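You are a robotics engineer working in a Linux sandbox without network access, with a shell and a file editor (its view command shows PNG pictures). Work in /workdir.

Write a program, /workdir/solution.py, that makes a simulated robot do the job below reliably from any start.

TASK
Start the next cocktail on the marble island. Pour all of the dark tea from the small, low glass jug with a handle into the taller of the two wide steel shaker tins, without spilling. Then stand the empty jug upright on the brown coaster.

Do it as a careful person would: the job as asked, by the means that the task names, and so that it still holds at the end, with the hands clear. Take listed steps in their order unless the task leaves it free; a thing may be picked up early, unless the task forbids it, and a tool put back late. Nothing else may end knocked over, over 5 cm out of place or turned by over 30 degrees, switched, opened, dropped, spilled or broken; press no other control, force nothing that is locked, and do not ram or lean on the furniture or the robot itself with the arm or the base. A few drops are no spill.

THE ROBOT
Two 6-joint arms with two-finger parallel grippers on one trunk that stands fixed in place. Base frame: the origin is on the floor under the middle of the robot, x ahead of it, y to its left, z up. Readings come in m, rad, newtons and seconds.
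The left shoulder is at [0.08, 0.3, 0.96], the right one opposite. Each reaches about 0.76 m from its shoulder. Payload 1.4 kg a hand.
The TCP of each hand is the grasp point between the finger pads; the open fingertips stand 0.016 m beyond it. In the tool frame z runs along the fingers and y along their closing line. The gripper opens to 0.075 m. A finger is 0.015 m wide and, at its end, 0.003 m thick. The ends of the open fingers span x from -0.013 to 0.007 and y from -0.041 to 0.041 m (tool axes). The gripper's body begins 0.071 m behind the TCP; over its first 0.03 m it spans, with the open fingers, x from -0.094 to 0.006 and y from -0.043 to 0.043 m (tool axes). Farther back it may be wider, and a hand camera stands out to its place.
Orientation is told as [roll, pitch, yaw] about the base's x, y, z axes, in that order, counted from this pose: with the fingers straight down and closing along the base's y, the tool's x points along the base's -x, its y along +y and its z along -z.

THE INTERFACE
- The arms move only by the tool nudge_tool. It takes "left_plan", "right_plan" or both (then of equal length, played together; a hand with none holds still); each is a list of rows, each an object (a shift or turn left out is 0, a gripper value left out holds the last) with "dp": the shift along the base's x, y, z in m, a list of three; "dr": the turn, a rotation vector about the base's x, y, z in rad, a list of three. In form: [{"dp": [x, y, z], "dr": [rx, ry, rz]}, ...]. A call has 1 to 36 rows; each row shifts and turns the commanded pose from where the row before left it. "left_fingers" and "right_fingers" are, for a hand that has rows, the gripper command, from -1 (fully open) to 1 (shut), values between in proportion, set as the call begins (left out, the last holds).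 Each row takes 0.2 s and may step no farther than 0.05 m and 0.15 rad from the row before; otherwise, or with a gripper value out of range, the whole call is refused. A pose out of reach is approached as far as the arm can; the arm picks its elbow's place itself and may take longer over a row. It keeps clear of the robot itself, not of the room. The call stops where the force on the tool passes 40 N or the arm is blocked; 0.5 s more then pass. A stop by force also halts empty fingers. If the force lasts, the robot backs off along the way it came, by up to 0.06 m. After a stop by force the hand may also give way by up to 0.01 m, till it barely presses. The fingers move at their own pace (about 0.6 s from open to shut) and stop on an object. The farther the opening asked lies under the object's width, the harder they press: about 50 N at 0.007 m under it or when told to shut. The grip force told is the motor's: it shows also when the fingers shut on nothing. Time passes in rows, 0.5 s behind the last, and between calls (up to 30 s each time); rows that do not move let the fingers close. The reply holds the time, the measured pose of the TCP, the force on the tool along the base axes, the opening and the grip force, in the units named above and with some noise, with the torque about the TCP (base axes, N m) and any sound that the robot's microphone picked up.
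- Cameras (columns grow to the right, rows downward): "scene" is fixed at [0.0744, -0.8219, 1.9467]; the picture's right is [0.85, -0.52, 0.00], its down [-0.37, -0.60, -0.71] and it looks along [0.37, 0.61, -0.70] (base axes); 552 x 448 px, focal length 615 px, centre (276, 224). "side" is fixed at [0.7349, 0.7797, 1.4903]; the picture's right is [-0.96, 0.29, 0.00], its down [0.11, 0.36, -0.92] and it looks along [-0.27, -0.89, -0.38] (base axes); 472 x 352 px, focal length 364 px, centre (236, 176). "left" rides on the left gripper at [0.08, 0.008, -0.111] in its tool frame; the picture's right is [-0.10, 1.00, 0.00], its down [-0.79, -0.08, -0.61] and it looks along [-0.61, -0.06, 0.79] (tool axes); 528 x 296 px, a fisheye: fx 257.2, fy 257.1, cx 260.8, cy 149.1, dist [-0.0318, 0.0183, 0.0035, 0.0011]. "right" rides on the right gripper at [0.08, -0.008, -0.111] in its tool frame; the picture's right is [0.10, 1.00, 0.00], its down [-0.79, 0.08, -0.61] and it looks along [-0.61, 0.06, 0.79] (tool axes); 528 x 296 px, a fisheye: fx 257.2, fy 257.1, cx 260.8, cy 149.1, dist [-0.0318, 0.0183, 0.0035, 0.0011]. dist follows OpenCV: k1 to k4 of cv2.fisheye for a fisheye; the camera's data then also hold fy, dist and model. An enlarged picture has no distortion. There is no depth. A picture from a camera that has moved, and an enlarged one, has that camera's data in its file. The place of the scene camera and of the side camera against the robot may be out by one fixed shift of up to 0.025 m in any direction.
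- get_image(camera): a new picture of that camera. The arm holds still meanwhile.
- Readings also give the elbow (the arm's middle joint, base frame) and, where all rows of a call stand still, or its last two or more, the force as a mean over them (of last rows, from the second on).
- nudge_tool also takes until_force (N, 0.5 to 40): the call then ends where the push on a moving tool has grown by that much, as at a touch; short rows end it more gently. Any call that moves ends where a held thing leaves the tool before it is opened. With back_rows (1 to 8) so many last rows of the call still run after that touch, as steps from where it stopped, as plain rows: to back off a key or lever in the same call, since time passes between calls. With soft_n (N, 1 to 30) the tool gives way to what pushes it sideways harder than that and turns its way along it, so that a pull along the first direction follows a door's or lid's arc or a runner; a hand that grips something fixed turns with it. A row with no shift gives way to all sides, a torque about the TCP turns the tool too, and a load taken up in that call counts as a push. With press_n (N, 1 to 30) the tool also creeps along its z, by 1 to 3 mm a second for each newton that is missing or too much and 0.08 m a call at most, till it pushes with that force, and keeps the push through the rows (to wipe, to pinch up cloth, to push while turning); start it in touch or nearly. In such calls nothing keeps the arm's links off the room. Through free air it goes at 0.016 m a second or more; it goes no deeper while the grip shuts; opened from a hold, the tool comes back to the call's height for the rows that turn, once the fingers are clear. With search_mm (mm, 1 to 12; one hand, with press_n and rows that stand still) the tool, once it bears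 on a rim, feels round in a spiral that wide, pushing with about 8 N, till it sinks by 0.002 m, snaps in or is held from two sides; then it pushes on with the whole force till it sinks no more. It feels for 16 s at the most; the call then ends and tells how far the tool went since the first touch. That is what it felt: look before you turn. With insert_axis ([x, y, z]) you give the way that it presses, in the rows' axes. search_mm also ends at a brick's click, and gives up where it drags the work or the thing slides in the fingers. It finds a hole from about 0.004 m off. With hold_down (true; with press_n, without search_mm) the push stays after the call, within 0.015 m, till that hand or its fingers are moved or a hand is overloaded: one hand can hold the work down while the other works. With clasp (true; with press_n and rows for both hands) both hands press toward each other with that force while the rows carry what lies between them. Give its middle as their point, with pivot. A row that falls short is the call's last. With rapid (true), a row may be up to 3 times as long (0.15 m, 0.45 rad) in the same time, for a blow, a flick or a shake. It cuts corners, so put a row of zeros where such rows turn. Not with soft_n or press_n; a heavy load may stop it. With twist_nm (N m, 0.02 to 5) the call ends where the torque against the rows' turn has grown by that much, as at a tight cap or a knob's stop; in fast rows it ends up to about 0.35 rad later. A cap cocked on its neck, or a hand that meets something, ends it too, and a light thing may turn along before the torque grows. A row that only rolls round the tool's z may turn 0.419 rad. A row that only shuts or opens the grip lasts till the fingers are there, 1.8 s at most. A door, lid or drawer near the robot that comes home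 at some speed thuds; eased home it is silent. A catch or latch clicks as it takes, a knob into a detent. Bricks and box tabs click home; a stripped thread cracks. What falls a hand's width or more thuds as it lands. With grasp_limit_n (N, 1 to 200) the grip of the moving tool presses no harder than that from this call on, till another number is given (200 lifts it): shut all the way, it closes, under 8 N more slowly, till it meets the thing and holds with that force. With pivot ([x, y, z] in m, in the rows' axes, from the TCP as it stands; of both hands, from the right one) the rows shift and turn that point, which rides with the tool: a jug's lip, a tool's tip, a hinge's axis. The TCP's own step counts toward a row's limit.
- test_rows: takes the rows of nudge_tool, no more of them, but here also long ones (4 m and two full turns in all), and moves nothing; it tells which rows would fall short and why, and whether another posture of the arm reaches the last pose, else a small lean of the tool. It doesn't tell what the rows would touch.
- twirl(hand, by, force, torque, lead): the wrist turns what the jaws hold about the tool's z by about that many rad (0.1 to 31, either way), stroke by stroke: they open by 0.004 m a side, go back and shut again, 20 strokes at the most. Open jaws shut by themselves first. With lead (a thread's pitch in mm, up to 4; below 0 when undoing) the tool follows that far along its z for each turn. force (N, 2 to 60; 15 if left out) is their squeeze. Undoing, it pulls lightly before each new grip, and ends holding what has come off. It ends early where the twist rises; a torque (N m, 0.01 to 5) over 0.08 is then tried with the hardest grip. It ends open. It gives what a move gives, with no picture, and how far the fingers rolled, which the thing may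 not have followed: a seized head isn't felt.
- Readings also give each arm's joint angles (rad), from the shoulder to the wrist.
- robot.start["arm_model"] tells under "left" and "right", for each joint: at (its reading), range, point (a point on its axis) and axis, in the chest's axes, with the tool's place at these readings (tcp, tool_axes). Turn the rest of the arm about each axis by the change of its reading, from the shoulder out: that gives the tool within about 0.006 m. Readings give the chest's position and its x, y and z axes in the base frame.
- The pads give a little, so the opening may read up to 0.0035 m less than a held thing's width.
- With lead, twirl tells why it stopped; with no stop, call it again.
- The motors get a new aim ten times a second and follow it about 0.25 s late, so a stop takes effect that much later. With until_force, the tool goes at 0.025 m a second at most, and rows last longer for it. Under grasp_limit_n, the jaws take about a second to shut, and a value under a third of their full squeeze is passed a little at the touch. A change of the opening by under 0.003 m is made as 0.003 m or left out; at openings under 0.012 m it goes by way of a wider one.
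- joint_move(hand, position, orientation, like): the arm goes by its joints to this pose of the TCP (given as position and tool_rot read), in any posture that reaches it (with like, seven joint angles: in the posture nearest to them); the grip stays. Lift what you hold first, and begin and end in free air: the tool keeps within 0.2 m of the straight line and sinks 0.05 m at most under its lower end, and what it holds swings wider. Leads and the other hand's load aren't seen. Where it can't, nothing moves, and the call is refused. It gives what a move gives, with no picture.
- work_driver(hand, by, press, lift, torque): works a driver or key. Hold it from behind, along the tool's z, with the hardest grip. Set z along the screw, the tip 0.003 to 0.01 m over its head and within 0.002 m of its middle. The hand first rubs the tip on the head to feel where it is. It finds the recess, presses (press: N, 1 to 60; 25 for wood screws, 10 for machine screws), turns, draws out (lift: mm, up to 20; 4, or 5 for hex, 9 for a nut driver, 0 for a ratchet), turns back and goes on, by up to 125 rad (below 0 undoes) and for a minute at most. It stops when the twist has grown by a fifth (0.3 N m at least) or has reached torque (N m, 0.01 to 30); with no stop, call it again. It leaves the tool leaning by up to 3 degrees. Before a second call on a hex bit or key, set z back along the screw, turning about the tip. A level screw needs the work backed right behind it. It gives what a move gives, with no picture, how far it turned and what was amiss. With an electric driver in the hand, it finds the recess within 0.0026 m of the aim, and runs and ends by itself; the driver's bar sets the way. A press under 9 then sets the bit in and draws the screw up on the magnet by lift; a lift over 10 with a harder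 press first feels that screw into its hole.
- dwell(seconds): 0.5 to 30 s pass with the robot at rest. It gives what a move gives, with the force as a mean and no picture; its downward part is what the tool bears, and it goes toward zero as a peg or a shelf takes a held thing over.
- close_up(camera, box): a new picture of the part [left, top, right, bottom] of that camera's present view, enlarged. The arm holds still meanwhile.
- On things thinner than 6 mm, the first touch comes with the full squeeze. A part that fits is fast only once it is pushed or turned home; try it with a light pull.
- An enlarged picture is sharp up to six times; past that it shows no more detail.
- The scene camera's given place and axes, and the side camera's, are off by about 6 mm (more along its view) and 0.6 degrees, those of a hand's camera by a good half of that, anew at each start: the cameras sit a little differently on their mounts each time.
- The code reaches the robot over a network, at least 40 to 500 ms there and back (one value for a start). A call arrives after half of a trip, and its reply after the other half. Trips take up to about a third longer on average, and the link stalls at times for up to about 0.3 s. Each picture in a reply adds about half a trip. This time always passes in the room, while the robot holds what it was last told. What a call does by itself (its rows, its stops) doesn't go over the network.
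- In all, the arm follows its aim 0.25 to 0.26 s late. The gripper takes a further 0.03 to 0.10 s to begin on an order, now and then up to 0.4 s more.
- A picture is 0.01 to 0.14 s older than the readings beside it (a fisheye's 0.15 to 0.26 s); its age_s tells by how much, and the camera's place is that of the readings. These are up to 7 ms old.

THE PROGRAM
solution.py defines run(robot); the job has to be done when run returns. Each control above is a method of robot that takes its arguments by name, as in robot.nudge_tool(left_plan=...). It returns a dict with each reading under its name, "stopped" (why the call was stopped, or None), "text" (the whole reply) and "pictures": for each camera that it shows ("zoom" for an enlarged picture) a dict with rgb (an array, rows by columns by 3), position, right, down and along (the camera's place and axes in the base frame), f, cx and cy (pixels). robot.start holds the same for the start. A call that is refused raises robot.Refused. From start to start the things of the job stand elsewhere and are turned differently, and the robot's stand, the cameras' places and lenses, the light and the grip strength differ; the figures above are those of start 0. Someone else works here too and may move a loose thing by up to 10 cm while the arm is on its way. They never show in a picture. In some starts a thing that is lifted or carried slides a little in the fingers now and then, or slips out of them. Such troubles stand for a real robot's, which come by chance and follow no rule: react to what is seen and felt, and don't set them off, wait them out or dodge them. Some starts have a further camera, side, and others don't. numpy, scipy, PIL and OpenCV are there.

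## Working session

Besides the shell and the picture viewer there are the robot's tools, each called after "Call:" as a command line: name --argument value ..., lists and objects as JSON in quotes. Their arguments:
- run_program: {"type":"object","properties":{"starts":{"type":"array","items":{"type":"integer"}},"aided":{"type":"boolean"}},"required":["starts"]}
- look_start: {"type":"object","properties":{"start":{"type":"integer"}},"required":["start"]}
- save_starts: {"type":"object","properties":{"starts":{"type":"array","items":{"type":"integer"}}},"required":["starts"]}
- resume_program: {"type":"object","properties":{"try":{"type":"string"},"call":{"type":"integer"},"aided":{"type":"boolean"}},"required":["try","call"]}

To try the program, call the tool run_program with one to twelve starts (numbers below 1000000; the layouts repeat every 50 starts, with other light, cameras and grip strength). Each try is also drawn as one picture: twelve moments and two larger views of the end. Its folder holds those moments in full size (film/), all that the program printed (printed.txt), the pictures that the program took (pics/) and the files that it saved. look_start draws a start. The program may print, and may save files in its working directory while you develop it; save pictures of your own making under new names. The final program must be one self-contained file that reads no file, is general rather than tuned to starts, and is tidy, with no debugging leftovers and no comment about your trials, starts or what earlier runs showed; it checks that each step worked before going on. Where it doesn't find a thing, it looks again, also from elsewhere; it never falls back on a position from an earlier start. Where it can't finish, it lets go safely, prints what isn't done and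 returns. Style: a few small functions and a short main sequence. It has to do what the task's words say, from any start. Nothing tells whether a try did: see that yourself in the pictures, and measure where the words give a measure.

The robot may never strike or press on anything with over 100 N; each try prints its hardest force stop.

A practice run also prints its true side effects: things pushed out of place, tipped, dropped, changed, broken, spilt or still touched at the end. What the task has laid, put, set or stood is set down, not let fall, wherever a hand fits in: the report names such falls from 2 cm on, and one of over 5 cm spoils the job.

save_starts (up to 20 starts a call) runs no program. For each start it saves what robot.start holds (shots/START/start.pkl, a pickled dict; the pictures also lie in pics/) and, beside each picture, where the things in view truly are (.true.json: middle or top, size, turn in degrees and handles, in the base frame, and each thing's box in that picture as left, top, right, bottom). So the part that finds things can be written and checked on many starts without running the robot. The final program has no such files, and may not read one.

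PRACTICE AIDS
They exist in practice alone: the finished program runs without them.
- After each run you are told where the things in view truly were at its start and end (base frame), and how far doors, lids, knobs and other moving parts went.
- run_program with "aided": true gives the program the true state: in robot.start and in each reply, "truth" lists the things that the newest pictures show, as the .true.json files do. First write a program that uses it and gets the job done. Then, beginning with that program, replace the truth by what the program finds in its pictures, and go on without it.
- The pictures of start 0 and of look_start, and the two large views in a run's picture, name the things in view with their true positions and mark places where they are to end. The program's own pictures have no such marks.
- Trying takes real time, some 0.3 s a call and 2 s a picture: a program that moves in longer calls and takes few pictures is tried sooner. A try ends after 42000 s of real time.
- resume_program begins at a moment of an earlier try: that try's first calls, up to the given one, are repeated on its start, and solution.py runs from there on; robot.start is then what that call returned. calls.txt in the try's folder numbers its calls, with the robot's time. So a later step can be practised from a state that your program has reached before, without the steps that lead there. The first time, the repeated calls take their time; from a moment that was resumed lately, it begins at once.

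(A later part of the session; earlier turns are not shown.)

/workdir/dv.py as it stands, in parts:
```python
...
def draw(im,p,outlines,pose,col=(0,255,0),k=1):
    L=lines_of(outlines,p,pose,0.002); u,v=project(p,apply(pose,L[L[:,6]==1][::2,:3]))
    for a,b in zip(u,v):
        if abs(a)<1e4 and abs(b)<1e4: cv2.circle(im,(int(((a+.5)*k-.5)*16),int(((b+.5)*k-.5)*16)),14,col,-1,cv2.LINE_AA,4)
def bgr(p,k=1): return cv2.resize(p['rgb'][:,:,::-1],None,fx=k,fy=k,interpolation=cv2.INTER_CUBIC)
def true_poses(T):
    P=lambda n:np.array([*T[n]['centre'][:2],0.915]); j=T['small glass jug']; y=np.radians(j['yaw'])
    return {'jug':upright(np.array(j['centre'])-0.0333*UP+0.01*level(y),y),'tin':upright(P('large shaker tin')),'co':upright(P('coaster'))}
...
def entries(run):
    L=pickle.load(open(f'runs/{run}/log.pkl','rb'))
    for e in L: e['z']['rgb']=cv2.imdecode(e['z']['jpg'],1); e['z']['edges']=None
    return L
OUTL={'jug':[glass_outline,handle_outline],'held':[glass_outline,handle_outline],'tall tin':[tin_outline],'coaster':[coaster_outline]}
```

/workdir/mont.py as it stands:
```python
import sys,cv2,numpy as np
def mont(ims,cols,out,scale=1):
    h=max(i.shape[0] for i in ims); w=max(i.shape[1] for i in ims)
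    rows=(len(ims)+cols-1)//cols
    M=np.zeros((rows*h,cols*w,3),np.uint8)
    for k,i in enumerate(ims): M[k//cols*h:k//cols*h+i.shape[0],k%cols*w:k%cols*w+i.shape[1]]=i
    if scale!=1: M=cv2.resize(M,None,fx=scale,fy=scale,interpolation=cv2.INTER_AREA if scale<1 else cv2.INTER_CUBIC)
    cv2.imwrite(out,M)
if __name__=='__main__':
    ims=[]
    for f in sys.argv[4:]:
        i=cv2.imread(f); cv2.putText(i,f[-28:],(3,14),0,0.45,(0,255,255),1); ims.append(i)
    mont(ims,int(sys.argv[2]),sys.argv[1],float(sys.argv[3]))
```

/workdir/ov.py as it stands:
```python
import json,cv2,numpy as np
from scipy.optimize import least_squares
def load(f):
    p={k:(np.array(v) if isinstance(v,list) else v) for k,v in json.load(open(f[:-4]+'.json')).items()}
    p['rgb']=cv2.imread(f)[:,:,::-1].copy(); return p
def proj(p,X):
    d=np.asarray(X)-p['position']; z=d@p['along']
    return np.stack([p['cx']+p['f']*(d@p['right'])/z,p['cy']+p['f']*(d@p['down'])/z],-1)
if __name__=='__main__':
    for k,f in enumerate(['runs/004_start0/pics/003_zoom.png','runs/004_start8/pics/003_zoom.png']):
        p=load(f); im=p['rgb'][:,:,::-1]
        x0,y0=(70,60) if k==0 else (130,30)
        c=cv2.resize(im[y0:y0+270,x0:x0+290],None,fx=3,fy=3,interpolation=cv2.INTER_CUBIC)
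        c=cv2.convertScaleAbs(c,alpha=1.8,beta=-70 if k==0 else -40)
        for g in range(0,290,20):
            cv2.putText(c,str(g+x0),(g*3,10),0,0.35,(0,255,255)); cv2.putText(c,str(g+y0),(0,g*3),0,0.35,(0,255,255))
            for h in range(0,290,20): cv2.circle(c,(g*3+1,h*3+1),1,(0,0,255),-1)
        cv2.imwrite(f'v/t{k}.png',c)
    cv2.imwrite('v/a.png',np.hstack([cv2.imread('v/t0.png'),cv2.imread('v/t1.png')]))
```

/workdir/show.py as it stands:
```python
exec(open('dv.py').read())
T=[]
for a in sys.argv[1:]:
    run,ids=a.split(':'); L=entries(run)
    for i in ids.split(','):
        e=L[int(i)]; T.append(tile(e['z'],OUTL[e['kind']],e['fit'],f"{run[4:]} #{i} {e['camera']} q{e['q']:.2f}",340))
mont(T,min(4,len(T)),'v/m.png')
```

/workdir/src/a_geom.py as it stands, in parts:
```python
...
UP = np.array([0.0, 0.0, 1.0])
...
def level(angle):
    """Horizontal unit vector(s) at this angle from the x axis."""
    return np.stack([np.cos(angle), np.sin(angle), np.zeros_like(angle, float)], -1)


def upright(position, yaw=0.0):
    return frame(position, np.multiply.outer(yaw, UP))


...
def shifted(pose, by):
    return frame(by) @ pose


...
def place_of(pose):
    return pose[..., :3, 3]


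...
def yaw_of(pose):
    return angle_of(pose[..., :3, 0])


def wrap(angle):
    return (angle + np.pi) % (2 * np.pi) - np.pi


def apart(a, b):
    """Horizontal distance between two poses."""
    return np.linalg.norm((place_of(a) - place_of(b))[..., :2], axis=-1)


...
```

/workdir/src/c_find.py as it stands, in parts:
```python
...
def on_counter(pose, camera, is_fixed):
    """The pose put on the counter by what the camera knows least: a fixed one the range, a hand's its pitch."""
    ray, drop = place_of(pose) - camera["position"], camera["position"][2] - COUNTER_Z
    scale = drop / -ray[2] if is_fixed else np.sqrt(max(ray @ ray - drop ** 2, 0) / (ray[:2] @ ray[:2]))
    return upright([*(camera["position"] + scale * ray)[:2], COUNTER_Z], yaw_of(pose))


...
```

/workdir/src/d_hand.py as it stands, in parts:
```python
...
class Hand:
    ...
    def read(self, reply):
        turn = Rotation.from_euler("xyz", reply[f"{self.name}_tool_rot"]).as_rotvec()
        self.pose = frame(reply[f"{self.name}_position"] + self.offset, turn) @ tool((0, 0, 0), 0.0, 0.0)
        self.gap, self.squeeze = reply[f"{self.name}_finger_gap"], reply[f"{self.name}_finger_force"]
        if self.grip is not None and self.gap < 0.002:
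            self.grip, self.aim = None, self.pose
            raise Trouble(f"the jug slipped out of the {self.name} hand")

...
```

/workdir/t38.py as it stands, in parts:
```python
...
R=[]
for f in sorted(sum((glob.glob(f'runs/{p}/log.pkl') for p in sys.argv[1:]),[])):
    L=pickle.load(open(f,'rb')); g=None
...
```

Call:
run_program --starts '[23,73,72,75,52,53,54,55,63,64,65,66]' --aided true

```text
start 23: the program ran to its end; ended at 624 s after 357 calls; force stops 0; side effects: none; picture: runs/042_start23/film.png
truly, at the start (base frame, m): small glass jug middle [0.63, 0.028, 0.948], turned 115.0 degrees; large shaker tin middle [0.668, -0.175, 1.003], turned 34.0 degrees; coaster middle [0.607, 0.301, 0.918], turned -2.0 degrees; tall cocktail glass middle [0.7, -0.423, 0.994], turned 90.0 degrees; ice cube middle [0.685, -0.417, 1.054], turned 71.0 degrees; vodka bottle middle [0.73, 0.343, 1.067], turned 82.0 degrees; ice cube middle [0.715, -0.414, 1.055], turned -56.0 degrees; tall cocktail glass middle [0.696, -0.522, 0.994], turned 90.0 degrees; long bar spoon middle [0.857, 0.173, 0.921], turned -175.0 degrees
truly, at the end (base frame, m): small glass jug middle [0.59, 0.299, 0.954], turned -1.0 degrees; large shaker tin middle [0.668, -0.175, 1.003], turned 34.0 degrees; coaster middle [0.605, 0.299, 0.918], turned -1.0 degrees
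truly, parts that move: island barware drawer slides from 0 (shut) to 400 (open) mm: 0 at the start, 0 to 0 on the way, 0 at the end
Trouble while pouring the tea into the tall tin: the jug is no longer in front of the fingers.
Trouble while pouring the tea into the tall tin: the jug slid in the fingers as it was lifted.
Trouble while pouring the tea into the tall tin: the jug slipped out of the left hand.
Trouble while pouring the tea into the tall tin: the jug slipped out of the left hand.

start 73: the program ran to its end; ended at 333 s after 195 calls; force stops 0; side effects: none; picture: runs/042_start73/film.png
truly, at the start (base frame, m): small glass jug middle [0.63, 0.028, 0.948], turned 115.0 degrees; large shaker tin middle [0.668, -0.175, 1.003], turned 34.0 degrees; coaster middle [0.607, 0.301, 0.918], turned -2.0 degrees; tall cocktail glass middle [0.7, -0.423, 0.994], turned 90.0 degrees; vodka bottle middle [0.73, 0.343, 1.067], turned 82.0 degrees; tall cocktail glass middle [0.696, -0.522, 0.994], turned 90.0 degrees; long bar spoon middle [0.857, 0.173, 0.921], turned -175.0 degrees
truly, at the end (base frame, m): small glass jug middle [0.591, 0.298, 0.954], turned 1.0 degrees; large shaker tin middle [0.668, -0.175, 1.003], turned 34.0 degrees; coaster middle [0.607, 0.301, 0.918], turned -2.0 degrees
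truly, parts that move: island barware drawer slides from 0 (shut) to 400 (open) mm: 0 at the start, 0 to 0 on the way, 0 at the end

start 72: the program ran to its end; ended at 341 s after 218 calls; force stops 0; side effects: none; picture: runs/042_start72/film.png
truly, at the start (base frame, m): small glass jug middle [0.688, -0.046, 0.948], turned 90.0 degrees; large shaker tin middle [0.678, -0.184, 1.003], turned -102.0 degrees; coaster middle [0.603, 0.22, 0.918], turned 31.0 degrees; vodka bottle middle [0.73, 0.243, 1.067], turned 82.0 degrees; tall cocktail glass middle [0.7, -0.523, 0.994], turned 90.0 degrees; tall cocktail glass middle [0.696, -0.622, 0.994], turned 90.0 degrees
truly, at the end (base frame, m): small glass jug middle [0.586, 0.227, 0.954], turned -7.0 degrees; large shaker tin middle [0.678, -0.184, 1.003], turned -102.0 degrees; coaster middle [0.603, 0.22, 0.918], turned 31.0 degrees
truly, parts that move: island barware drawer slides from 0 (shut) to 400 (open) mm: 0 at the start, 0 to 0 on the way, 0 at the end

start 75: the program ran to its end; ended at 286 s after 175 calls; force stops 0; side effects: none; picture: runs/042_start75/film.png
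truly, at the start (base frame, m): small glass jug middle [0.688, -0.046, 0.948], turned 90.0 degrees; large shaker tin middle [0.619, -0.225, 1.003], turned -114.0 degrees; coaster middle [0.622, 0.114, 0.918], turned -176.0 degrees; vodka bottle middle [0.73, 0.243, 1.067], turned 82.0 degrees; tall cocktail glass middle [0.7, -0.523, 0.994], turned 90.0 degrees
truly, at the end (base frame, m): small glass jug middle [0.606, 0.106, 0.954], turned 34.0 degrees; large shaker tin middle [0.619, -0.225, 1.003], turned -114.0 degrees; coaster middle [0.622, 0.114, 0.918], turned -176.0 degrees
truly, parts that move: island barware drawer slides from 0 (shut) to 400 (open) mm: 0 at the start, 0 to 0 on the way, 0 at the end

start 52: the program ran to its end; ended at 360 s after 201 calls; force stops 0; side effects: none; picture: runs/042_start52/film.png
truly, at the start (base frame, m): small glass jug middle [0.652, -0.06, 0.948], turned 163.0 degrees; large shaker tin middle [0.687, -0.225, 1.003], turned -7.0 degrees; coaster middle [0.569, 0.15, 0.918], turned 170.0 degrees; vodka bottle middle [0.73, 0.293, 1.067], turned 82.0 degrees; tall cocktail glass middle [0.7, -0.473, 0.994], turned 90.0 degrees; ice cube middle [0.685, -0.467, 1.054], turned 71.0 degrees; ice cube middle [0.715, -0.464, 1.055], turned -56.0 degrees; tall cocktail glass middle [0.696, -0.572, 0.994], turned 90.0 degrees; ice cube middle [0.686, -0.565, 1.055], turned 70.0 degrees; ice cube middle [0.711, -0.573, 1.057], turned -94.0 degrees
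truly, at the end (base frame, m): small glass jug middle [0.558, 0.143, 0.954], turned 44.0 degrees; large shaker tin middle [0.687, -0.225, 1.003], turned -7.0 degrees; coaster middle [0.569, 0.15, 0.918], turned 170.0 degrees
truly, parts that move: island barware drawer slides from 0 (shut) to 400 (open) mm: 0 at the start, 0 to 0 on the way, 0 at the end

start 53: the program ran to its end; ended at 577 s after 350 calls; force stops 0; side effects: none; picture: runs/042_start53/film.png
truly, at the start (base frame, m): small glass jug middle [0.554, -0.018, 0.948], turned 43.0 degrees; large shaker tin middle [0.567, -0.2, 1.003], turned 87.0 degrees; coaster middle [0.55, 0.249, 0.918], turned -46.0 degrees; vodka bottle middle [0.68, 0.293, 1.067], turned 82.0 degrees; tall cocktail glass middle [0.65, -0.473, 0.994], turned 90.0 degrees; tall cocktail glass middle [0.646, -0.572, 0.994], turned 90.0 degrees; long bar spoon middle [0.807, 0.123, 0.921], turned -175.0 degrees; wooden cork stopper middle [0.68, 0.293, 1.219], turned 82.0 degrees; steel jigger middle [0.814, 0.172, 0.976], turned 90.0 degrees; black napkin middle [0.778, 0.076, 0.917], its own corners [[0.871, 0.01, 0.916], [0.872, 0.016, 0.917], [0.864, 0.014, 0.918], [0.864, 0.016, 0.919]], 26% lying open
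truly, at the end (base frame, m): small glass jug middle [0.544, 0.254, 0.954], turned -4.0 degrees; large shaker tin middle [0.567, -0.2, 1.003], turned 87.0 degrees; coaster middle [0.55, 0.249, 0.918], turned -46.0 degrees; vodka bottle middle [0.68, 0.293, 1.067], turned 82.0 degrees; tall cocktail glass middle [0.65, -0.473, 0.994], turned 90.0 degrees
truly, parts that move: island barware drawer slides from 0 (shut) to 400 (open) mm: 0 at the start, 0 to 0 on the way, 0 at the end
Trouble while pouring the tea into the tall tin: the jug has slid in the fingers.
Trouble while pouring the tea into the tall tin: the jug slid in the fingers as it was lifted.
Trouble while pouring the tea into the tall tin: the jug slid in the fingers as it was lifted.

start 54: the program ran to its end; ended at 300 s after 191 calls; force stops 0; side effects: none; picture: runs/042_start54/film.png
truly, at the start (base frame, m): small glass jug middle [0.568, 0.073, 0.948], turned 94.0 degrees; large shaker tin middle [0.635, -0.063, 1.003], turned -163.0 degrees; coaster middle [0.573, 0.27, 0.918], turned -18.0 degrees; tall cocktail glass middle [0.65, -0.373, 0.994], turned 90.0 degrees; ice cube middle [0.635, -0.367, 1.054], turned 71.0 degrees; tall cocktail glass middle [0.646, -0.472, 0.994], turned 90.0 degrees; ice cube middle [0.665, -0.364, 1.055], turned -56.0 degrees; vodka bottle middle [0.68, 0.393, 1.067], turned 82.0 degrees; ice cube middle [0.636, -0.465, 1.055], turned 70.0 degrees; ice cube middle [0.661, -0.473, 1.057], turned -94.0 degrees; long bar spoon middle [0.807, 0.223, 0.921], turned -175.0 degrees; black napkin middle [0.778, 0.176, 0.917], its own corners [[0.871, 0.11, 0.916], [0.872, 0.116, 0.917], [0.864, 0.114, 0.918], [0.864, 0.116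, 0.919]], 26% lying open; steel jigger middle [0.814, 0.272, 0.976], turned 90.0 degrees; lime wedge middle [0.808, -0.391, 0.95], turned -130.0 degrees; chamomile tea cup middle [0.607, -0.678, 0.943], turned 90.0 degrees; island barware drawer middle [0.748, 0.075, 0.763], slid to 0.0 (shut 0.0, open 0.4)
truly, at the end (base frame, m): small glass jug middle [0.559, 0.276, 0.954], turned -4.0 degrees; large shaker tin middle [0.635, -0.063, 1.003], turned -163.0 degrees; coaster middle [0.573, 0.27, 0.918], turned -18.0 degrees; ice cube middle [0.635, -0.367, 1.054], turned 71.0 degrees; tall cocktail glass middle [0.65, -0.373, 0.994], turned 90.0 degrees; ice cube middle [0.636, -0.465, 1.055], turned 70.0 degrees; ice cube middle [0.665, -0.364, 1.055], turned -56.0 degrees; tall cocktail glass middle [0.646, -0.472, 0.994], turned 90.0 degrees; vodka bottle middle [0.68, 0.393, 1.067], turned 82.0 degrees
truly, parts that move: island barware drawer slides from 0 (shut) to 400 (open) mm: 0 at the start, 0 to 0 on the way, 0 at the end

start 55: the program ran to its end; ended at 461 s after 284 calls; force stops 0; side effects: none; picture: runs/042_start55/film.png
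truly, at the start (base frame, m): small glass jug middle [0.638, 0.004, 0.948], turned 90.0 degrees; large shaker tin middle [0.609, -0.142, 1.003], turned -156.0 degrees; coaster middle [0.536, 0.23, 0.918], turned 30.0 degrees; vodka bottle middle [0.68, 0.293, 1.067], turned 82.0 degrees; tall cocktail glass middle [0.65, -0.473, 0.994], turned 90.0 degrees; ice cube middle [0.635, -0.467, 1.054], turned 71.0 degrees; ice cube middle [0.665, -0.464, 1.055], turned -56.0 degrees; tall cocktail glass middle [0.646, -0.572, 0.994], turned 90.0 degrees; long bar spoon middle [0.807, 0.123, 0.921], turned -175.0 degrees; wooden cork stopper middle [0.68, 0.293, 1.219], turned 82.0 degrees; steel jigger middle [0.814, 0.172, 0.976], turned 90.0 degrees; black napkin middle [0.778, 0.076, 0.917], its own corners [[0.871, 0.01, 0.916], [0.872, 0.016, 0.917], [0.864, 0.014, 0.918], [0.864, 0.016, 0.919]], 26% lying open
truly, at the end (base frame, m): small glass jug middle [0.524, 0.23, 0.954], turned -10.0 degrees; large shaker tin middle [0.609, -0.142, 1.003], turned -156.0 degrees; coaster middle [0.536, 0.23, 0.918], turned 30.0 degrees; ice cube middle [0.635, -0.467, 1.054], turned 71.0 degrees; vodka bottle middle [0.68, 0.293, 1.067], turned 82.0 degrees; tall cocktail glass middle [0.65, -0.473, 0.994], turned 90.0 degrees; ice cube middle [0.665, -0.464, 1.055], turned -56.0 degrees
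truly, parts that move: island barware drawer slides from 0 (shut) to 400 (open) mm: 0 at the start, 0 to 0 on the way, 0 at the end
Trouble while pouring the tea into the tall tin: the jug slipped out of the left hand.
Trouble while pouring the tea into the tall tin: the jug slipped out of the left hand.

start 63: the program ran to its end; ended at 297 s after 179 calls; force stops 0; side effects: none; picture: runs/042_start63/film.png
truly, at the start (base frame, m): small glass jug middle [0.624, -0.009, 0.948], turned -79.0 degrees; large shaker tin middle [0.58, -0.17, 1.003], turned -15.0 degrees; coaster middle [0.541, 0.231, 0.918], turned -35.0 degrees; vodka bottle middle [0.68, 0.293, 1.067], turned 82.0 degrees; tall cocktail glass middle [0.65, -0.473, 0.994], turned 90.0 degrees; ice cube middle [0.635, -0.467, 1.054], turned 71.0 degrees; ice cube middle [0.665, -0.464, 1.055], turned -56.0 degrees; tall cocktail glass middle [0.646, -0.572, 0.994], turned 90.0 degrees; long bar spoon middle [0.807, 0.123, 0.921], turned -175.0 degrees; wooden cork stopper middle [0.68, 0.293, 1.219], turned 82.0 degrees; steel jigger middle [0.814, 0.172, 0.976], turned 90.0 degrees; black napkin middle [0.778, 0.076, 0.917], its own corners [[0.871, 0.01, 0.916], [0.872, 0.016, 0.917], [0.864, 0.014, 0.918], [0.864, 0.016, 0.919]], 26% lying open
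truly, at the end (base frame, m): small glass jug middle [0.527, 0.225, 0.954], turned 46.0 degrees; large shaker tin middle [0.58, -0.17, 1.003], turned -15.0 degrees; coaster middle [0.541, 0.231, 0.918], turned -35.0 degrees; ice cube middle [0.635, -0.467, 1.054], turned 71.0 degrees; vodka bottle middle [0.68, 0.293, 1.067], turned 82.0 degrees; tall cocktail glass middle [0.65, -0.473, 0.994], turned 90.0 degrees; ice cube middle [0.665, -0.464, 1.055], turned -56.0 degrees
truly, parts that move: island barware drawer slides from 0 (shut) to 400 (open) mm: 0 at the start, 0 to 0 on the way, 0 at the end

start 64: the program ran to its end; ended at 471 s after 264 calls; force stops 0; side effects: none; picture: runs/042_start64/film.png
truly, at the start (base frame, m): small glass jug middle [0.614, -0.094, 0.948], turned -20.0 degrees; large shaker tin middle [0.611, -0.248, 1.003], turned -12.0 degrees; coaster middle [0.597, 0.191, 0.918], turned 79.0 degrees; vodka bottle middle [0.73, 0.243, 1.067], turned 82.0 degrees; tall cocktail glass middle [0.7, -0.523, 0.994], turned 90.0 degrees; tall cocktail glass middle [0.696, -0.622, 0.994], turned 90.0 degrees
truly, at the end (base frame, m): small glass jug middle [0.589, 0.191, 0.954], turned -12.0 degrees; large shaker tin middle [0.611, -0.248, 1.003], turned -12.0 degrees; coaster middle [0.597, 0.191, 0.918], turned 79.0 degrees
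truly, parts that move: island barware drawer slides from 0 (shut) to 400 (open) mm: 0 at the start, 0 to 0 on the way, 0 at the end
Trouble while pouring the tea into the tall tin: the jug slid in the fingers as it was lifted.

start 65: the program ran to its end; ended at 359 s after 170 calls; force stops 0; side effects: none; picture: runs/042_start65/film.png
truly, at the start (base frame, m): small glass jug middle [0.551, -0.038, 0.948], turned -4.0 degrees; large shaker tin middle [0.568, -0.17, 1.003], turned -32.0 degrees; coaster middle [0.549, 0.169, 0.918], turned -44.0 degrees; vodka bottle middle [0.68, 0.293, 1.067], turned 82.0 degrees; tall cocktail glass middle [0.65, -0.473, 0.994], turned 90.0 degrees; ice cube middle [0.635, -0.467, 1.054], turned 71.0 degrees; ice cube middle [0.665, -0.464, 1.055], turned -56.0 degrees; tall cocktail glass middle [0.646, -0.572, 0.994], turned 90.0 degrees; ice cube middle [0.636, -0.565, 1.055], turned 70.0 degrees; long bar spoon middle [0.807, 0.123, 0.921], turned -175.0 degrees; ice cube middle [0.661, -0.573, 1.057], turned -94.0 degrees; wooden cork stopper middle [0.68, 0.293, 1.219], turned 82.0 degrees; steel jigger middle [0.814, 0.172, 0.976], turned 90.0 degrees; black napkin middle [0.778, 0.076, 0.917], its own corners [[0.871, 0.01, 0.916], [0.872, 0.016, 0.917], [0.864, 0.014, 0.918], [0.864, 0.016, 0.919]], 26% lying open
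truly, at the end (base frame, m): small glass jug middle [0.544, 0.165, 0.954], turned 42.0 degrees; large shaker tin middle [0.568, -0.17, 1.003], turned -32.0 degrees; coaster middle [0.549, 0.169, 0.918], turned -44.0 degrees; ice cube middle [0.635, -0.467, 1.054], turned 71.0 degrees; vodka bottle middle [0.68, 0.293, 1.067], turned 82.0 degrees; tall cocktail glass middle [0.65, -0.473, 0.994], turned 90.0 degrees; ice cube middle [0.665, -0.464, 1.055], turned -56.0 degrees
truly, parts that move: island barware drawer slides from 0 (shut) to 400 (open) mm: 0 at the start, 0 to 0 on the way, 0 at the end
Trouble while pouring the tea into the tall tin: the left arm has no clear way.

start 66: the program ran to its end; ended at 267 s after 180 calls; force stops 0; side effects: none; picture: runs/042_start66/film.png
truly, at the start (base frame, m): small glass jug middle [0.621, -0.018, 0.948], turned 27.0 degrees; large shaker tin middle [0.668, -0.253, 1.003], turned 166.0 degrees; coaster middle [0.594, 0.235, 0.918], turned -31.0 degrees; vodka bottle middle [0.73, 0.243, 1.067], turned 82.0 degrees; tall cocktail glass middle [0.7, -0.523, 0.994], turned 90.0 degrees; ice cube middle [0.685, -0.517, 1.054], turned 71.0 degrees; ice cube middle [0.715, -0.514, 1.055], turned -56.0 degrees
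truly, at the end (base frame, m): small glass jug middle [0.586, 0.235, 0.954], turned -6.0 degrees; large shaker tin middle [0.668, -0.253, 1.003], turned 165.0 degrees; coaster middle [0.594, 0.235, 0.918], turned -31.0 degrees
truly, parts that move: island barware drawer slides from 0 (shut) to 400 (open) mm: 0 at the start, 0 to 0 on the way, 0 at the end
```

```bash
cd /workdir && export OMP_NUM_THREADS=1; for s in 23 53 55 64 65; do python brief.py "042_start$s" | sed -E 's/\| s[0-9]+\[[^]]*\] //g; s/\| g-?[0-9]+t-?\.[0-9]+ //g; s/Trouble while pouring the tea into the tall tin//g; s/\[\] \[[^|]*//g' | cut -c1-2600; done; grep -h "^.\{10\}final" runs/042_*/text.txt | awk '{printf "%s%s%s ",$4,$5,$6}'
```

```text
== 042_start23
#6 right jug s25 q0.28  g[-15,-19,-46] t[-22,-11,-45] y1 | take right W55 30 off [7,13,27] | #7 right jug s13 q0.22  g[20,10,4] t[13,18,4] y5 | STOP right stopped in row 4 (right hand): the arm was blocked; the comm | #9 right jug s8 q0.05 REJECT g[20,-7,-3] t[13,1,-3] y-4 | PRINT : the jug is no longer in front of the fingers. | STOP right  ['row 3: the arm is stretched; short by 0.009 m and 0.0 rad)'] [0.39,1.12,0.0,0.28,1.02,0.72,| STOP right  ["row 5: the arm can't take that pose from this posture; short by 0.007 m and 0.0 rad)"] [0.37,1. | take left W135 48 off [-7,0,-9] | miss [1,-1,0] 7 58 | slid 119.0 -> 64.0 wanted 63 [(119,119),(64,64)] | take left W45 68 off [-3,3,-11] | miss [-2,-4,1] 6 58 | slid 54.0 -> 54.0 wanted 57 [(54,54)] | take right H 53 off [-13,4,22] | miss [2,0,1] 7 58 | two 267 | two 282 | two 301 | g0(#28 q0.18 [2,3,12] [-1.0,0.0,-1.0])t.18 | PRINT : the jug slid in the fingers as it was lifted. | take left W45 72 off [0,5,-10] | #32 left jug s13 q0.25  g[6,-2,0] t[3,5,1] y5 | miss [-1,-3,0] 6 58 | slid 56.0 -> 56.0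 wanted 60 [(57,56)] | take right H 47 off [-11,4,23] | miss [1,1,0] 7 58 | two 187 | PATH 187 z 66 | STOP right stopped in row 22 (left hand): the held thing left the tool; | PRINT : the jug slipped out of the left hand. | take left W45 74 off [-1,6,-10] | #42 left jug s13 q0.26  g[4,-1,1] t[2,7,1] y5 | miss [0,-4,0] 6 58 | slid 55.0 -> 55.0 wanted 58 [(56,55)] | take right H 38 off [-13,5,22] | miss [4,0,2] 7 58 | two 143 | PATH 143 z 29 | STOP right stopped in row 17 (left hand): the held thing left the tool; | PRINT : the jug slipped out of the left hand. | take left W45 75 off [-2,6,-10] | miss [0,-3,1] 6 58 | slid 53.0 -> 53.0 wanted 58 [(54,53)] | take right H 37 off [-12,6,23] | miss [2,1,1] 7 58 | two 264 | two 281 | two 301 | lifted [0.455,0.053,1.158] 14 | #64 right tall tin s8 q0.2  g[-1,1,8] t[-5,5,8] yNone | #68 right tall tin s8 q0.27  g[4,9,-5] t[-1,13,-5] yNone | g-12(#71 q0.13 [3,8,-2] [-2.0,-12.0,-2.0])t.05 | land | down [-8,-1,0] | put off by [-2,1,9] | take left H 79 off [0,5,-10] | miss [1,1,-2] 6 58 | down [-9,-7,-2,0] | put off by [-1,0,-2] | final [-5,0,6]
== 042_start53
#6 right jug s25 q0.17  g[21,8,36] t[9,9,36] y-2 | take left W45 100 off [-6,8,11] | miss [1,-2,0] 8 58 | slid 44.0 -> 44.0 wanted 43 [(45,44)] | take right H 25 off [-18,-4,-22] | miss [1,1,1] 6 58 | two 260 | two 288 | g8(#14 q0.17 [5,-2,11] [-3.0,8.0,-3.0])t.10 | lifted [0.412,-0.063,1.145] 14 | g9(#17 q0.16 [9,0,11] [-1.0,9.0,-1.0])t.35 | PRINT : the jug has slid in the fingers. | down [-10,-8,-2,0] | put off by [-1,-2,-7] | take left W45 92 off [-24,-5,10] | miss [-1,-4,3] 7 58 | slid 44.0 -> 44.0 wanted 42 [(42,44)] | take right H 21 off [-9,-4,-25] | miss [1,1,3] 6 58 | two 260 | two 306 | g6(#28 q0.15 [4,-1,16] [-5.0,6.0,-3.0])t.12 | PRINT : the jug slid in the fingers as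 it was lifted. | take left W35 88 off [-23,-5,10] | miss [0,-4,5] 6 58 | #35 left jug s13 q0.25  g[9,-3,0] t[-12,2,-1] y-5 | #36 left jug s13 q0.25  g[0,3,0] t[-13,0,1] y-6 | slid 59.0 -> 41.0 wanted 37 [(54,59),(35,41)] | take left W45 106 off [-24,-5,11] | #42 left jug s8 q0.24  g[2,8,5] t[-11,9,5] y-1 | miss [-1,-3,2] 8 58 | slid 47.0 -> 47.0 wanted 42 [(44,47)] | take right H 55 off [-10,-14,-21] | miss [1,1,0] 6 58 | two 263 | two 299 | g7(#47 q0.13 [4,-1,17] [-4.0,7.0,-4.0])t.11 | PRINT : the jug slid in the fingers as it was lifted. | take left W45 92 off [-25,-4,11] | miss [-1,-3,0] 8 58 | slid 54.0 -> 54.0 wanted 54 [(55,54)] | take right H 16 off [-12,-15,-22] | miss [0,1,-3] 6 58 | two 265 | two 276 | two 313 | lifted [0.441,-0.031,1.157] 15 | #67 right tall tin s8 q0.26  g[-8,-1,4] t[-22,-1,4] yNone | #71 right tall tin s8 q0.22  g[4,-3,-3] t[-10,-4,-3] yNone | land | down [-11,-3,1] | put off by [-2,3,2] | take left H 84 off [-24,-5,11] | miss [1,0,-3] 6 58 | down [-7,-8,-2,0] | put off by [2,-1,-3] | final [4,4,6]
== 042_start55
#0 scene tall tin s20 q0.1 REJECT g[27,26,-26] t[126,-14,-26] yNone | take left W135 35 off [-10,22,-7] | miss [2,-3,0] 6 50 | slid 84.0 -> 52.0 wanted 52 [(82,84),(50,52)] | take left W45 104 off [-3,15,-10] | miss [2,-1,1] 6 50 | slid 50.0 -> 50.0 wanted 50 [(49,50)] | take right H 65 off [-6,14,2] | miss [2,0,1] 7 50 | two 70 | PATH 70 z 8 | STOP right stopped in row 9 (left hand): the held thing left the tool;  | PRINT : the jug slipped out of the left hand. | take left W45 107 off [-11,15,-7] | #26 left jug s13 q0.27  g[2,-7,5] t[-2,7,5] y6 | miss [0,-2,1] 7 49 | slid 55.0 -> 55.0 wanted 53 [(55,55)] | take right H 44 off [-9,13,3] | miss [-1,0,-5] 7 50 | two 71 | PATH 71 z -1 | STOP right stopped in row 9 (left hand): the held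 thing left the tool;  | PRINT : the jug slipped out of the left hand. | take left W45 99 off [-11,16,-7] | #36 left jug s13 q0.25  g[3,-5,4] t[-1,8,5] y6 | miss [1,-4,3] 7 51 | slid 62.0 -> 62.0 wanted 56 [(60,62)] | take right H 18 off [-9,14,3] | miss [0,-1,0] 7 50 | two 268 | two 286 | two 312 | lifted [0.436,0.012,1.155] 16 | land | down [-8,-1,0] | put off by [0,4,5] | take left H 81 off [-12,15,-7] | miss [2,-2,2] 6 50 | down [-4,-2,0] | put off by [1,-1,7] | final [-2,-2,6]
== 042_start64
take right H 58 off [2,3,-10] | miss [1,3,1] 7 50 | slid -18.0 -> 32.0 wanted 33 [(-21,-18),(29,32)] | take left W45 21 off [-6,22,-17] | miss [0,-3,4] 6 50 | slid 43.0 -> 43.0 wanted 33 [(40,43)] | take right H 40 off [9,-5,-7] | #21 right jug s8 q0.17  g[11,5,-1] t[13,14,-2] y-4 | miss [2,2,1] 6 50 | two 283 | two 297 | g2(#22 q0.10 [0,-1,12] [-1.0,2.0,-1.0])t.17 | PRINT : the jug slid in the fingers as it was lifted. | take right W85 25 off [-10,2,-7] | miss [1,-2,0] 7 50 | slid 50.0 -> 32.0 wanted 31 [(48,50),(31,32)] | take left W45 26 off [0,14,-17] | miss [1,-1,-2] 7 50 | slid 45.0 -> 45.0 wanted 44 [(45,45)] | take right H 30 off [11,1,-10] | miss [1,0,2] 7 50 | two 284 | two 295 | two 302 | lifted [0.479,0.078,1.15] 15 | #46 right tall tin s8 q0.25  g[6,13,-4] t[5,18,-4] yNone | g5(#51 q0.11 [4,3,2] [-0.0,5.0,-1.0])t.10 | land | down [-9,-2,0] | put off by [-2,3,4] | take left H 53 off [-1,11,-17] | miss [2,0,2] 6 50 | g3(#68 q0.15 [-9,5,1] [-0.0,3.0,1.0])t-.02 | down [-10,-3,-1,0] | put off by [1,0,1] | final [2,-2,6]
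== 042_start65
#3 scene jug s20 q0.09 REJECT g[-17,8,9] t[10,7,10] y35 | #4 scene jug s20 q0.06 REJECT g[-9,1,-33] t[80,118,-33] y-67 | #5 scene jug s20 q0.07 REJECT g[-1,7,27] t[156,34,27] y-159 | #6 scene jug s50 q0.11 REJECT g[18,-150,25] t[45,-151,25] y94 | #8 left jug s25 q0.21  g[7,-32,36] t[9,-18,36] y3 | take right H 44 off [27,-4,-4] | miss [2,-1,2] 6 56 | slid -5.0 -> 23.0 wanted 26 [(-4,-5),(24,23)] | take left W45 54 off [-3,30,-22] | #19 left jug s13 q0.25 REJECT g[-29,18,5] t[-3,19,6] y3 | #20 scene jug s20 q0.09 REJECT g[23,-23,12] t[49,-22,12] y138 | #21 scene jug s20 q0.11 REJECT g[39,35,12] t[193,82,12] y-93 | #22 scene jug s20 q0.05 REJECT g[0,6,41] t[78,84,42] y-20 | #23 scene jug s50 q0.1  g[21,-22,14] t[47,-21,14] y160 | #24 left jug s25 q0.23 REJECT g[-59,47,4] t[-2,18,5] y2 | PRINT : the left arm has no clear way. | take left W55 58 off [-3,30,-22] | #28 left jug s13 q0.24 REJECT g[-27,16,4] t[-1,18,4] y2 | #29 scene jug s20 q0.11  g[12,-8,-18] t[39,-7,-17] y153 | #30 scene jug s20 q0.07 REJECT g[-35,13,-1] t[43,73,-1] y14 | #31 scene jug s20 q0.13 REJECT g[41,34,10] t[195,80,10] y-134 | miss [2,-4,3] 5 56 | slid 35.0 -> 35.0 wanted 25 [(31,35)] | take right H 37 off [27,-3,-5] | #38 right jug s8 q0.16  g[-1,-8,3] t[26,-2,2] y1 | miss [1,0,3] 6 56 | two 260 | two 271 | two 300 | lifted [0.418,-0.002,1.158] 13 | #44 right tall tin s8 q0.18  g[-1,2,-3] t[16,3,-3] yNone | land | down [-8,-4,-1,1] | put off by [0,1,-2] | final [2,3,6]
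[-5,0,6] [-4,0,6] [4,4,6] [-4,5,6] [-2,-2,6] [-7,1,6] [2,-2,6] [2,3,6] [2,-1,6] [-7,6,6] [-6,-3,6] [-8,-2,6] 
```

```bash
cd /workdir && export OMP_NUM_THREADS=1 && sed -n 10,22p runs/042_start23/text.txt | cut -c1-260; sed -n 3,48p runs/042_start65/text.txt | cut -c1-130; python show.py 042_start23:7,9 042_start65:1,3,8,20,23,29
```

```text
 22    33 take right W55 30 off [7, 13, 27]
 25    39   #7 right jug s13 q0.22  -guess [20, 10, 4] -true [13, 18, 4] yaw5 tilt2
 27    39   #8 scene tall tin s20 q0.37  -guess [-5, -4, 11] -true [-10, 0, 11] 
 29    47   STOP right stopped in row 4 (right hand): the arm was blocked; the comm [] [0.39, 1.08, 0.0, 0.28, 0.94, 0.73, -0.82]
 32    50   #9 right jug s8 q0.05 REJECT -guess [20, -7, -3] -true [13, 1, -3] yaw-4 tilt6
 32    50 PRINT Trouble while pouring the tea into the tall tin: the jug is no longer in front of the fingers.
 34    54   STOP right  ['row 3: the arm is stretched; short by 0.009 m and 0.0 rad)'] [0.39, 1.12, 0.0, 0.28, 1.02, 0.72, -0.82]
 35    56   STOP right  ["row 5: the arm can't take that pose from this posture; short by 0.007 m and 0.0 rad)"] [0.37, 1.1, 0.0, 0.3, 1.1, 0.72, -0.83]
 38    64 pour
 38    64 survey
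 40    64   #10 scene tall tin s20 q0.36  -guess [-4, -3, 9] -true [-9, 1, 9] 
 42    64   #11 scene jug s20 q0.24  -guess [-2, -3, 5] -true [-9, 5, 5] yaw1 tilt0
 44    64   #12 scene coaster s20 q0.52  -guess [-4, -8, 10] -true [-11, -7, 10] 
  4     6   #0 scene tall tin s20 q0.37  -guess [-3, 4, 4] -true [15, 4, 4] 
  6     6   #1 scene jug s20 q0.24  -guess [-4, 3, 5] -true [23, 2, 5] yaw-0 tilt1
  8     6   #2 scene coaster s20 q0.50  -guess [-5, 3, 10] -true [16, 4, 10] 
 13    20   #3 scene jug s20 q0.09 REJECT -guess [-17, 8, 9] -true [10, 7, 10] yaw35 tilt0
 14    20   #4 scene jug s20 q0.06 REJECT -guess [-9, 1, -33] -true [80, 118, -33] yaw-67 tilt0
 15    20   #5 scene jug s20 q0.07 REJECT -guess [-1, 7, 27] -true [156, 34, 27] yaw-159 tilt0
 16    20   #6 scene jug s50 q0.11 REJECT -guess [18, -150, 25] -true [45, -151, 25] yaw94 tilt0
 18    20   #7 side jug s20 q0.17  -guess [-8, 7, 8] -true [18, 5, 9] yaw-0 tilt0
 19    20   #8 left jug s25 q0.21  -guess [7, -32, 36] -true [9, -18, 36] yaw3 tilt7
 25    45   #9 scene jug s20 q0.24  -guess [21, -12, 4] -true [24, 1, 4] yaw-0 tilt1
 26    45   #10 right jug s25 q0.22  -guess [-27, 4, 6] -true [-1, 3, 7] yaw-1 tilt2
 27    53 take right H 44 off [27, -4, -4]
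 30    59   #11 right jug s13 q0.20  -guess [-1, 3, 0] -true [25, 2, 0] yaw1 tilt0
 32    59   #12 scene tall tin s20 q0.37  -guess [-3, 4, 4] -true [15, 4, 4] 
 35    67   #13 right jug s8 q0.18  -guess [1, -3, 1] -true [27, -4, 1] yaw1 tilt0
 39    80   miss [2, -1, 2] 6 56 
 41    81   #14 right jug s13 q0.17  -guess [-1, 0, 1] -true [25, -1, 0] yaw1 tilt0
 44    88   #15 right jug s13 q0.16  -guess [1, -1, 2] -true [24, -1, 1] yaw1 tilt1
 44    88   slid -5.0 -> 23.0 wanted 26 [(-4, -5), (24, 23)]
 44    88 survey
 52   105   #16 scene tall tin s20 q0.36  -guess [-4, 4, 5] -true [14, 5, 5] 
 54   105   #17 scene jug s20 q0.28  -guess [0, 5, 5] -true [22, 4, 5] yaw1 tilt1
 56   105   #18 scene coaster s20 q0.49  -guess [-6, 3, 10] -true [17, 4, 10] 
 56   105 take left W45 54 off [-3, 30, -22]
 59   118   #19 left jug s13 q0.25 REJECT -guess [-29, 18, 5] -true [-3, 19, 6] yaw3 tilt7
 61   118   #20 scene jug s20 q0.09 REJECT -guess [23, -23, 12] -true [49, -22, 12] yaw138 tilt0
 62   118   #21 scene jug s20 q0.11 REJECT -guess [39, 35, 12] -true [193, 82, 12] yaw-93 tilt0
 63   118   #22 scene jug s20 q0.05 REJECT -guess [0, 6, 41] -true [78, 84, 42] yaw-20 tilt0
 64   118   #23 scene jug s50 q0.10  -guess [21, -22, 14] -true [47, -21, 14] yaw160 tilt1
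 66   132   #24 left jug s25 q0.23 REJECT -guess [-59, 47, 4] -true [-2, 18, 5] yaw2 tilt6
 66   132 PRINT Trouble while pouring the tea into the tall tin: the left arm has no clear way.
 67   138 pour
 67   138 survey
 69   138   #25 scene tall tin s20 q0.36  -guess [-2, 2, 3] -true [16, 3, 3] 
 71   138   #26 scene jug s20 q0.28  -guess [-34, 33, 5] -true [23, 4, 5] yaw1 tilt1
 73   138   #27 scene coaster s20 q0.49  -guess [-6, 3, 9] -true [17, 3, 9] 
 73   138 take left W55 58 off [-3, 30, -22]
 76   151   #28 left jug s13 q0.24 REJECT -guess [-27, 16, 4] -true [-1, 18, 4] yaw2 tilt7
 78   151   #29 scene jug s20 q0.11  -guess [12, -8, -18] -true [39, -7, -17] yaw153 tilt0
 79   151   #30 scene jug s20 q0.07 REJECT -guess [-35, 13, -1] -true [43, 73, -1] yaw14 tilt0
 80   151   #31 scene jug s20 q0.13 REJECT -guess [41, 34, 10] -true [195, 80, 10] yaw-134 tilt0
 82   162   #32 left jug s25 q0.23  -guess [-29, 16, 5] -true [-2, 19, 6] yaw2 tilt9
 84   162   #33 scene tall tin s20 q0.37  -guess [-3, 3, 4] -true [15, 4, 4] 
 87   170   #34 left jug s8 q0.22  -guess [4, 0, 2] -true [30, 2, 3] yaw2 tilt8
 92   185   miss [2, -4, 3] 5 56 
 94   186   #35 left jug s13 q0.18  -guess [10, -3, 4] -true [27, 4, 3] yaw-4 tilt3
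```

View /workdir/v/m.png

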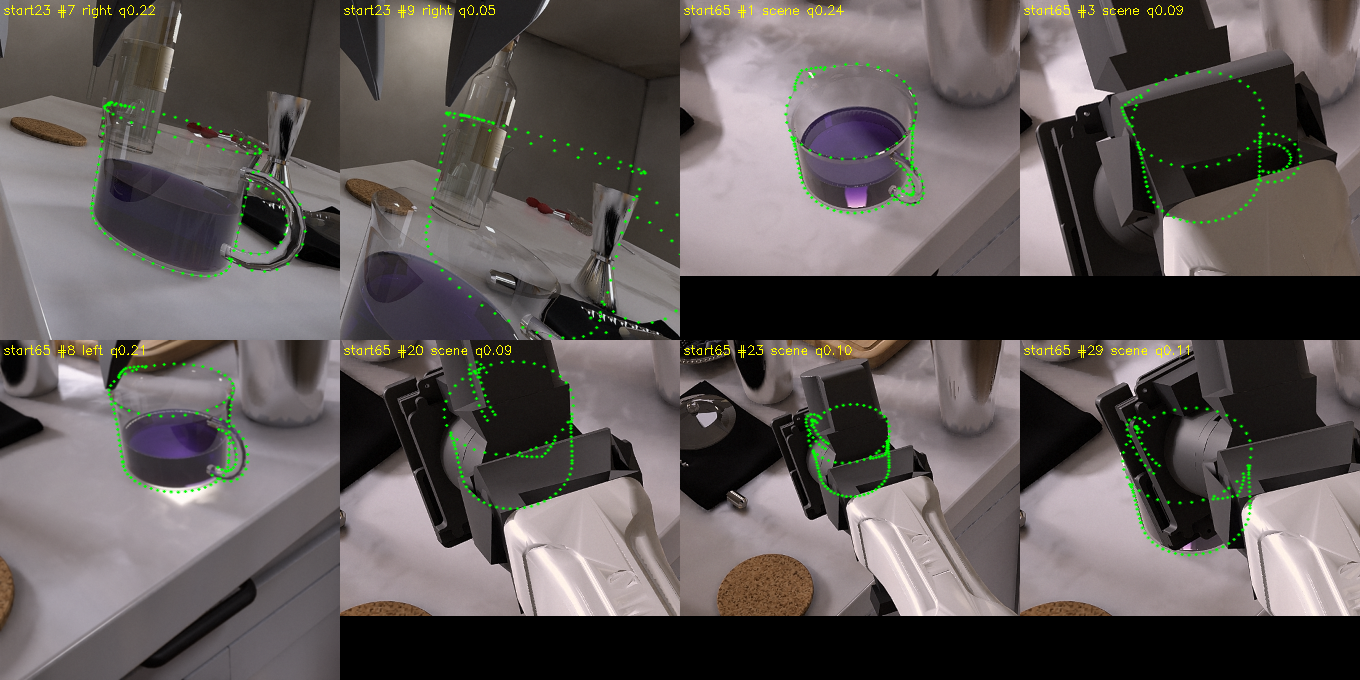

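```bash
cd /workdir && export OMP_NUM_THREADS=1 && cat > t40.py <<'E'
exec(open('dv.py').read())
T=[]
for run,ids in(('042_start23',(7,9)),('041_start23',(7,9))):
    L=entries(run)
    for i in ids:
        e=L[i]; z=e['z']; k=440/z['rgb'].shape[1]; im=bgr(z,k); tp=true_poses(e['truth'])
        d=place_of(e['guess'])-place_of(tp['jug'])
        draw(im,z,OUTL['jug'],e['guess'],k=k); draw(im,z,OUTL['coaster'],shifted(tp['co'],d),(0,0,255),k=k)
        if z['down'][2]>0: im=im[::-1,::-1].copy()
        T.append(im); print(run,i,np.array(z['position']),np.array(z['along']),z.get('age_s'),z['rgb'].shape)
mont(T,4,'v/m.png')
E
python t40.py; cat > t41.py <<'E'
exec(open('dv.py').read())
R=[]
for f in sorted(sum((glob.glob(f'runs/{p}/log.pkl') for p in sys.argv[1:]),[])):
    run=f.split('/')[1]
    if run in('041_start23','037_start23','037_start27'): continue
    for i,e in enumerate(pickle.load(open(f,'rb'))):
        if e['kind']=='jug' and e['camera'] in('scene','side') and e['truth']['small glass jug']:
            j=e['truth']['small glass jug']; y=np.radians(j['yaw']); T=upright(np.array(j['centre'])-0.0333*UP+0.01*level(y),y)
            P=on_counter(e['fit'],e['z'],True); ok=apart(P,T)<0.035 and abs(wrap(yaw_of(P)-y))<0.3
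            R.append((ok,e['q'],e['camera'],run[1:].replace('start',''),i,apart(P,T),apart(P,e['guess'])))
t=sorted(r for r in R if r[0]); f=sorted((r for r in R if not r[0]),reverse=True)
print(len(t),np.percentile([r[1] for r in t],[0,1,5,25,50]),[(round(r[1],3),r[2],r[3],r[4]) for r in t[:14]])
print(len(f),[(round(r[1],3),r[2],r[3],r[4],round(r[5]*1000)) for r in f[:14]])
E
python t41.py '03[5-9]_*' '04*' | sed 's/np.float64//g'
```

```text
042_start23 7 [ 0.518 -0.171  1.016] [0.096 0.99  0.103] 0.23 (528, 528, 3)
042_start23 9 [ 0.568 -0.107  0.989] [0.017 0.994 0.108] 0.222 (528, 528, 3)
041_start23 7 [ 0.519 -0.17   1.007] [0.095 0.989 0.11 ] 0.249 (528, 528, 3)
041_start23 9 [ 0.567 -0.105  0.992] [0.017 0.992 0.122] 0.231 (528, 528, 3)
395 [0.121 0.138 0.18  0.208 0.224] [((0.121), 'scene', '36_13', 8), ((0.122), 'scene', '36_13', 6), ((0.127), 'scene', '36_2', 3), ((0.128), 'scene', '36_13', 1), ((0.139), 'scene', '42_75', 5), ((0.14), 'scene', '37_21', 13), ((0.143), 'scene', '42_75', 3), ((0.144), 'scene', '42_75', 1), ((0.147), 'scene', '42_54', 5), ((0.165), 'scene', '37_20', 118), ((0.167), 'scene', '36_17', 5), ((0.168), 'scene', '42_75', 13), ((0.172), 'scene', '39_30', 5), ((0.173), 'scene', '42_54', 3)]
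30 [((0.26), 'scene', '36_5', 21, 42), ((0.257), 'scene', '36_5', 11, 43), ((0.252), 'scene', '36_5', 1, 44), ((0.25), 'scene', '36_5', 3, 44), ((0.247), 'scene', '36_5', 46, 39), ((0.247), 'scene', '36_5', 5, 44), ((0.246), 'scene', '36_5', 49, 39), ((0.19), 'scene', '36_13', 49, 39), ((0.186), 'scene', '36_13', 14, 40), ((0.165), 'scene', '36_13', 46, 40), ((0.157), 'scene', '36_13', 20, 38), ((0.157), 'scene', '37_21', 5, 27), ((0.132), 'scene', '42_65', 31, 218), ((0.121), 'scene', '37_24', 6, 4)]
```

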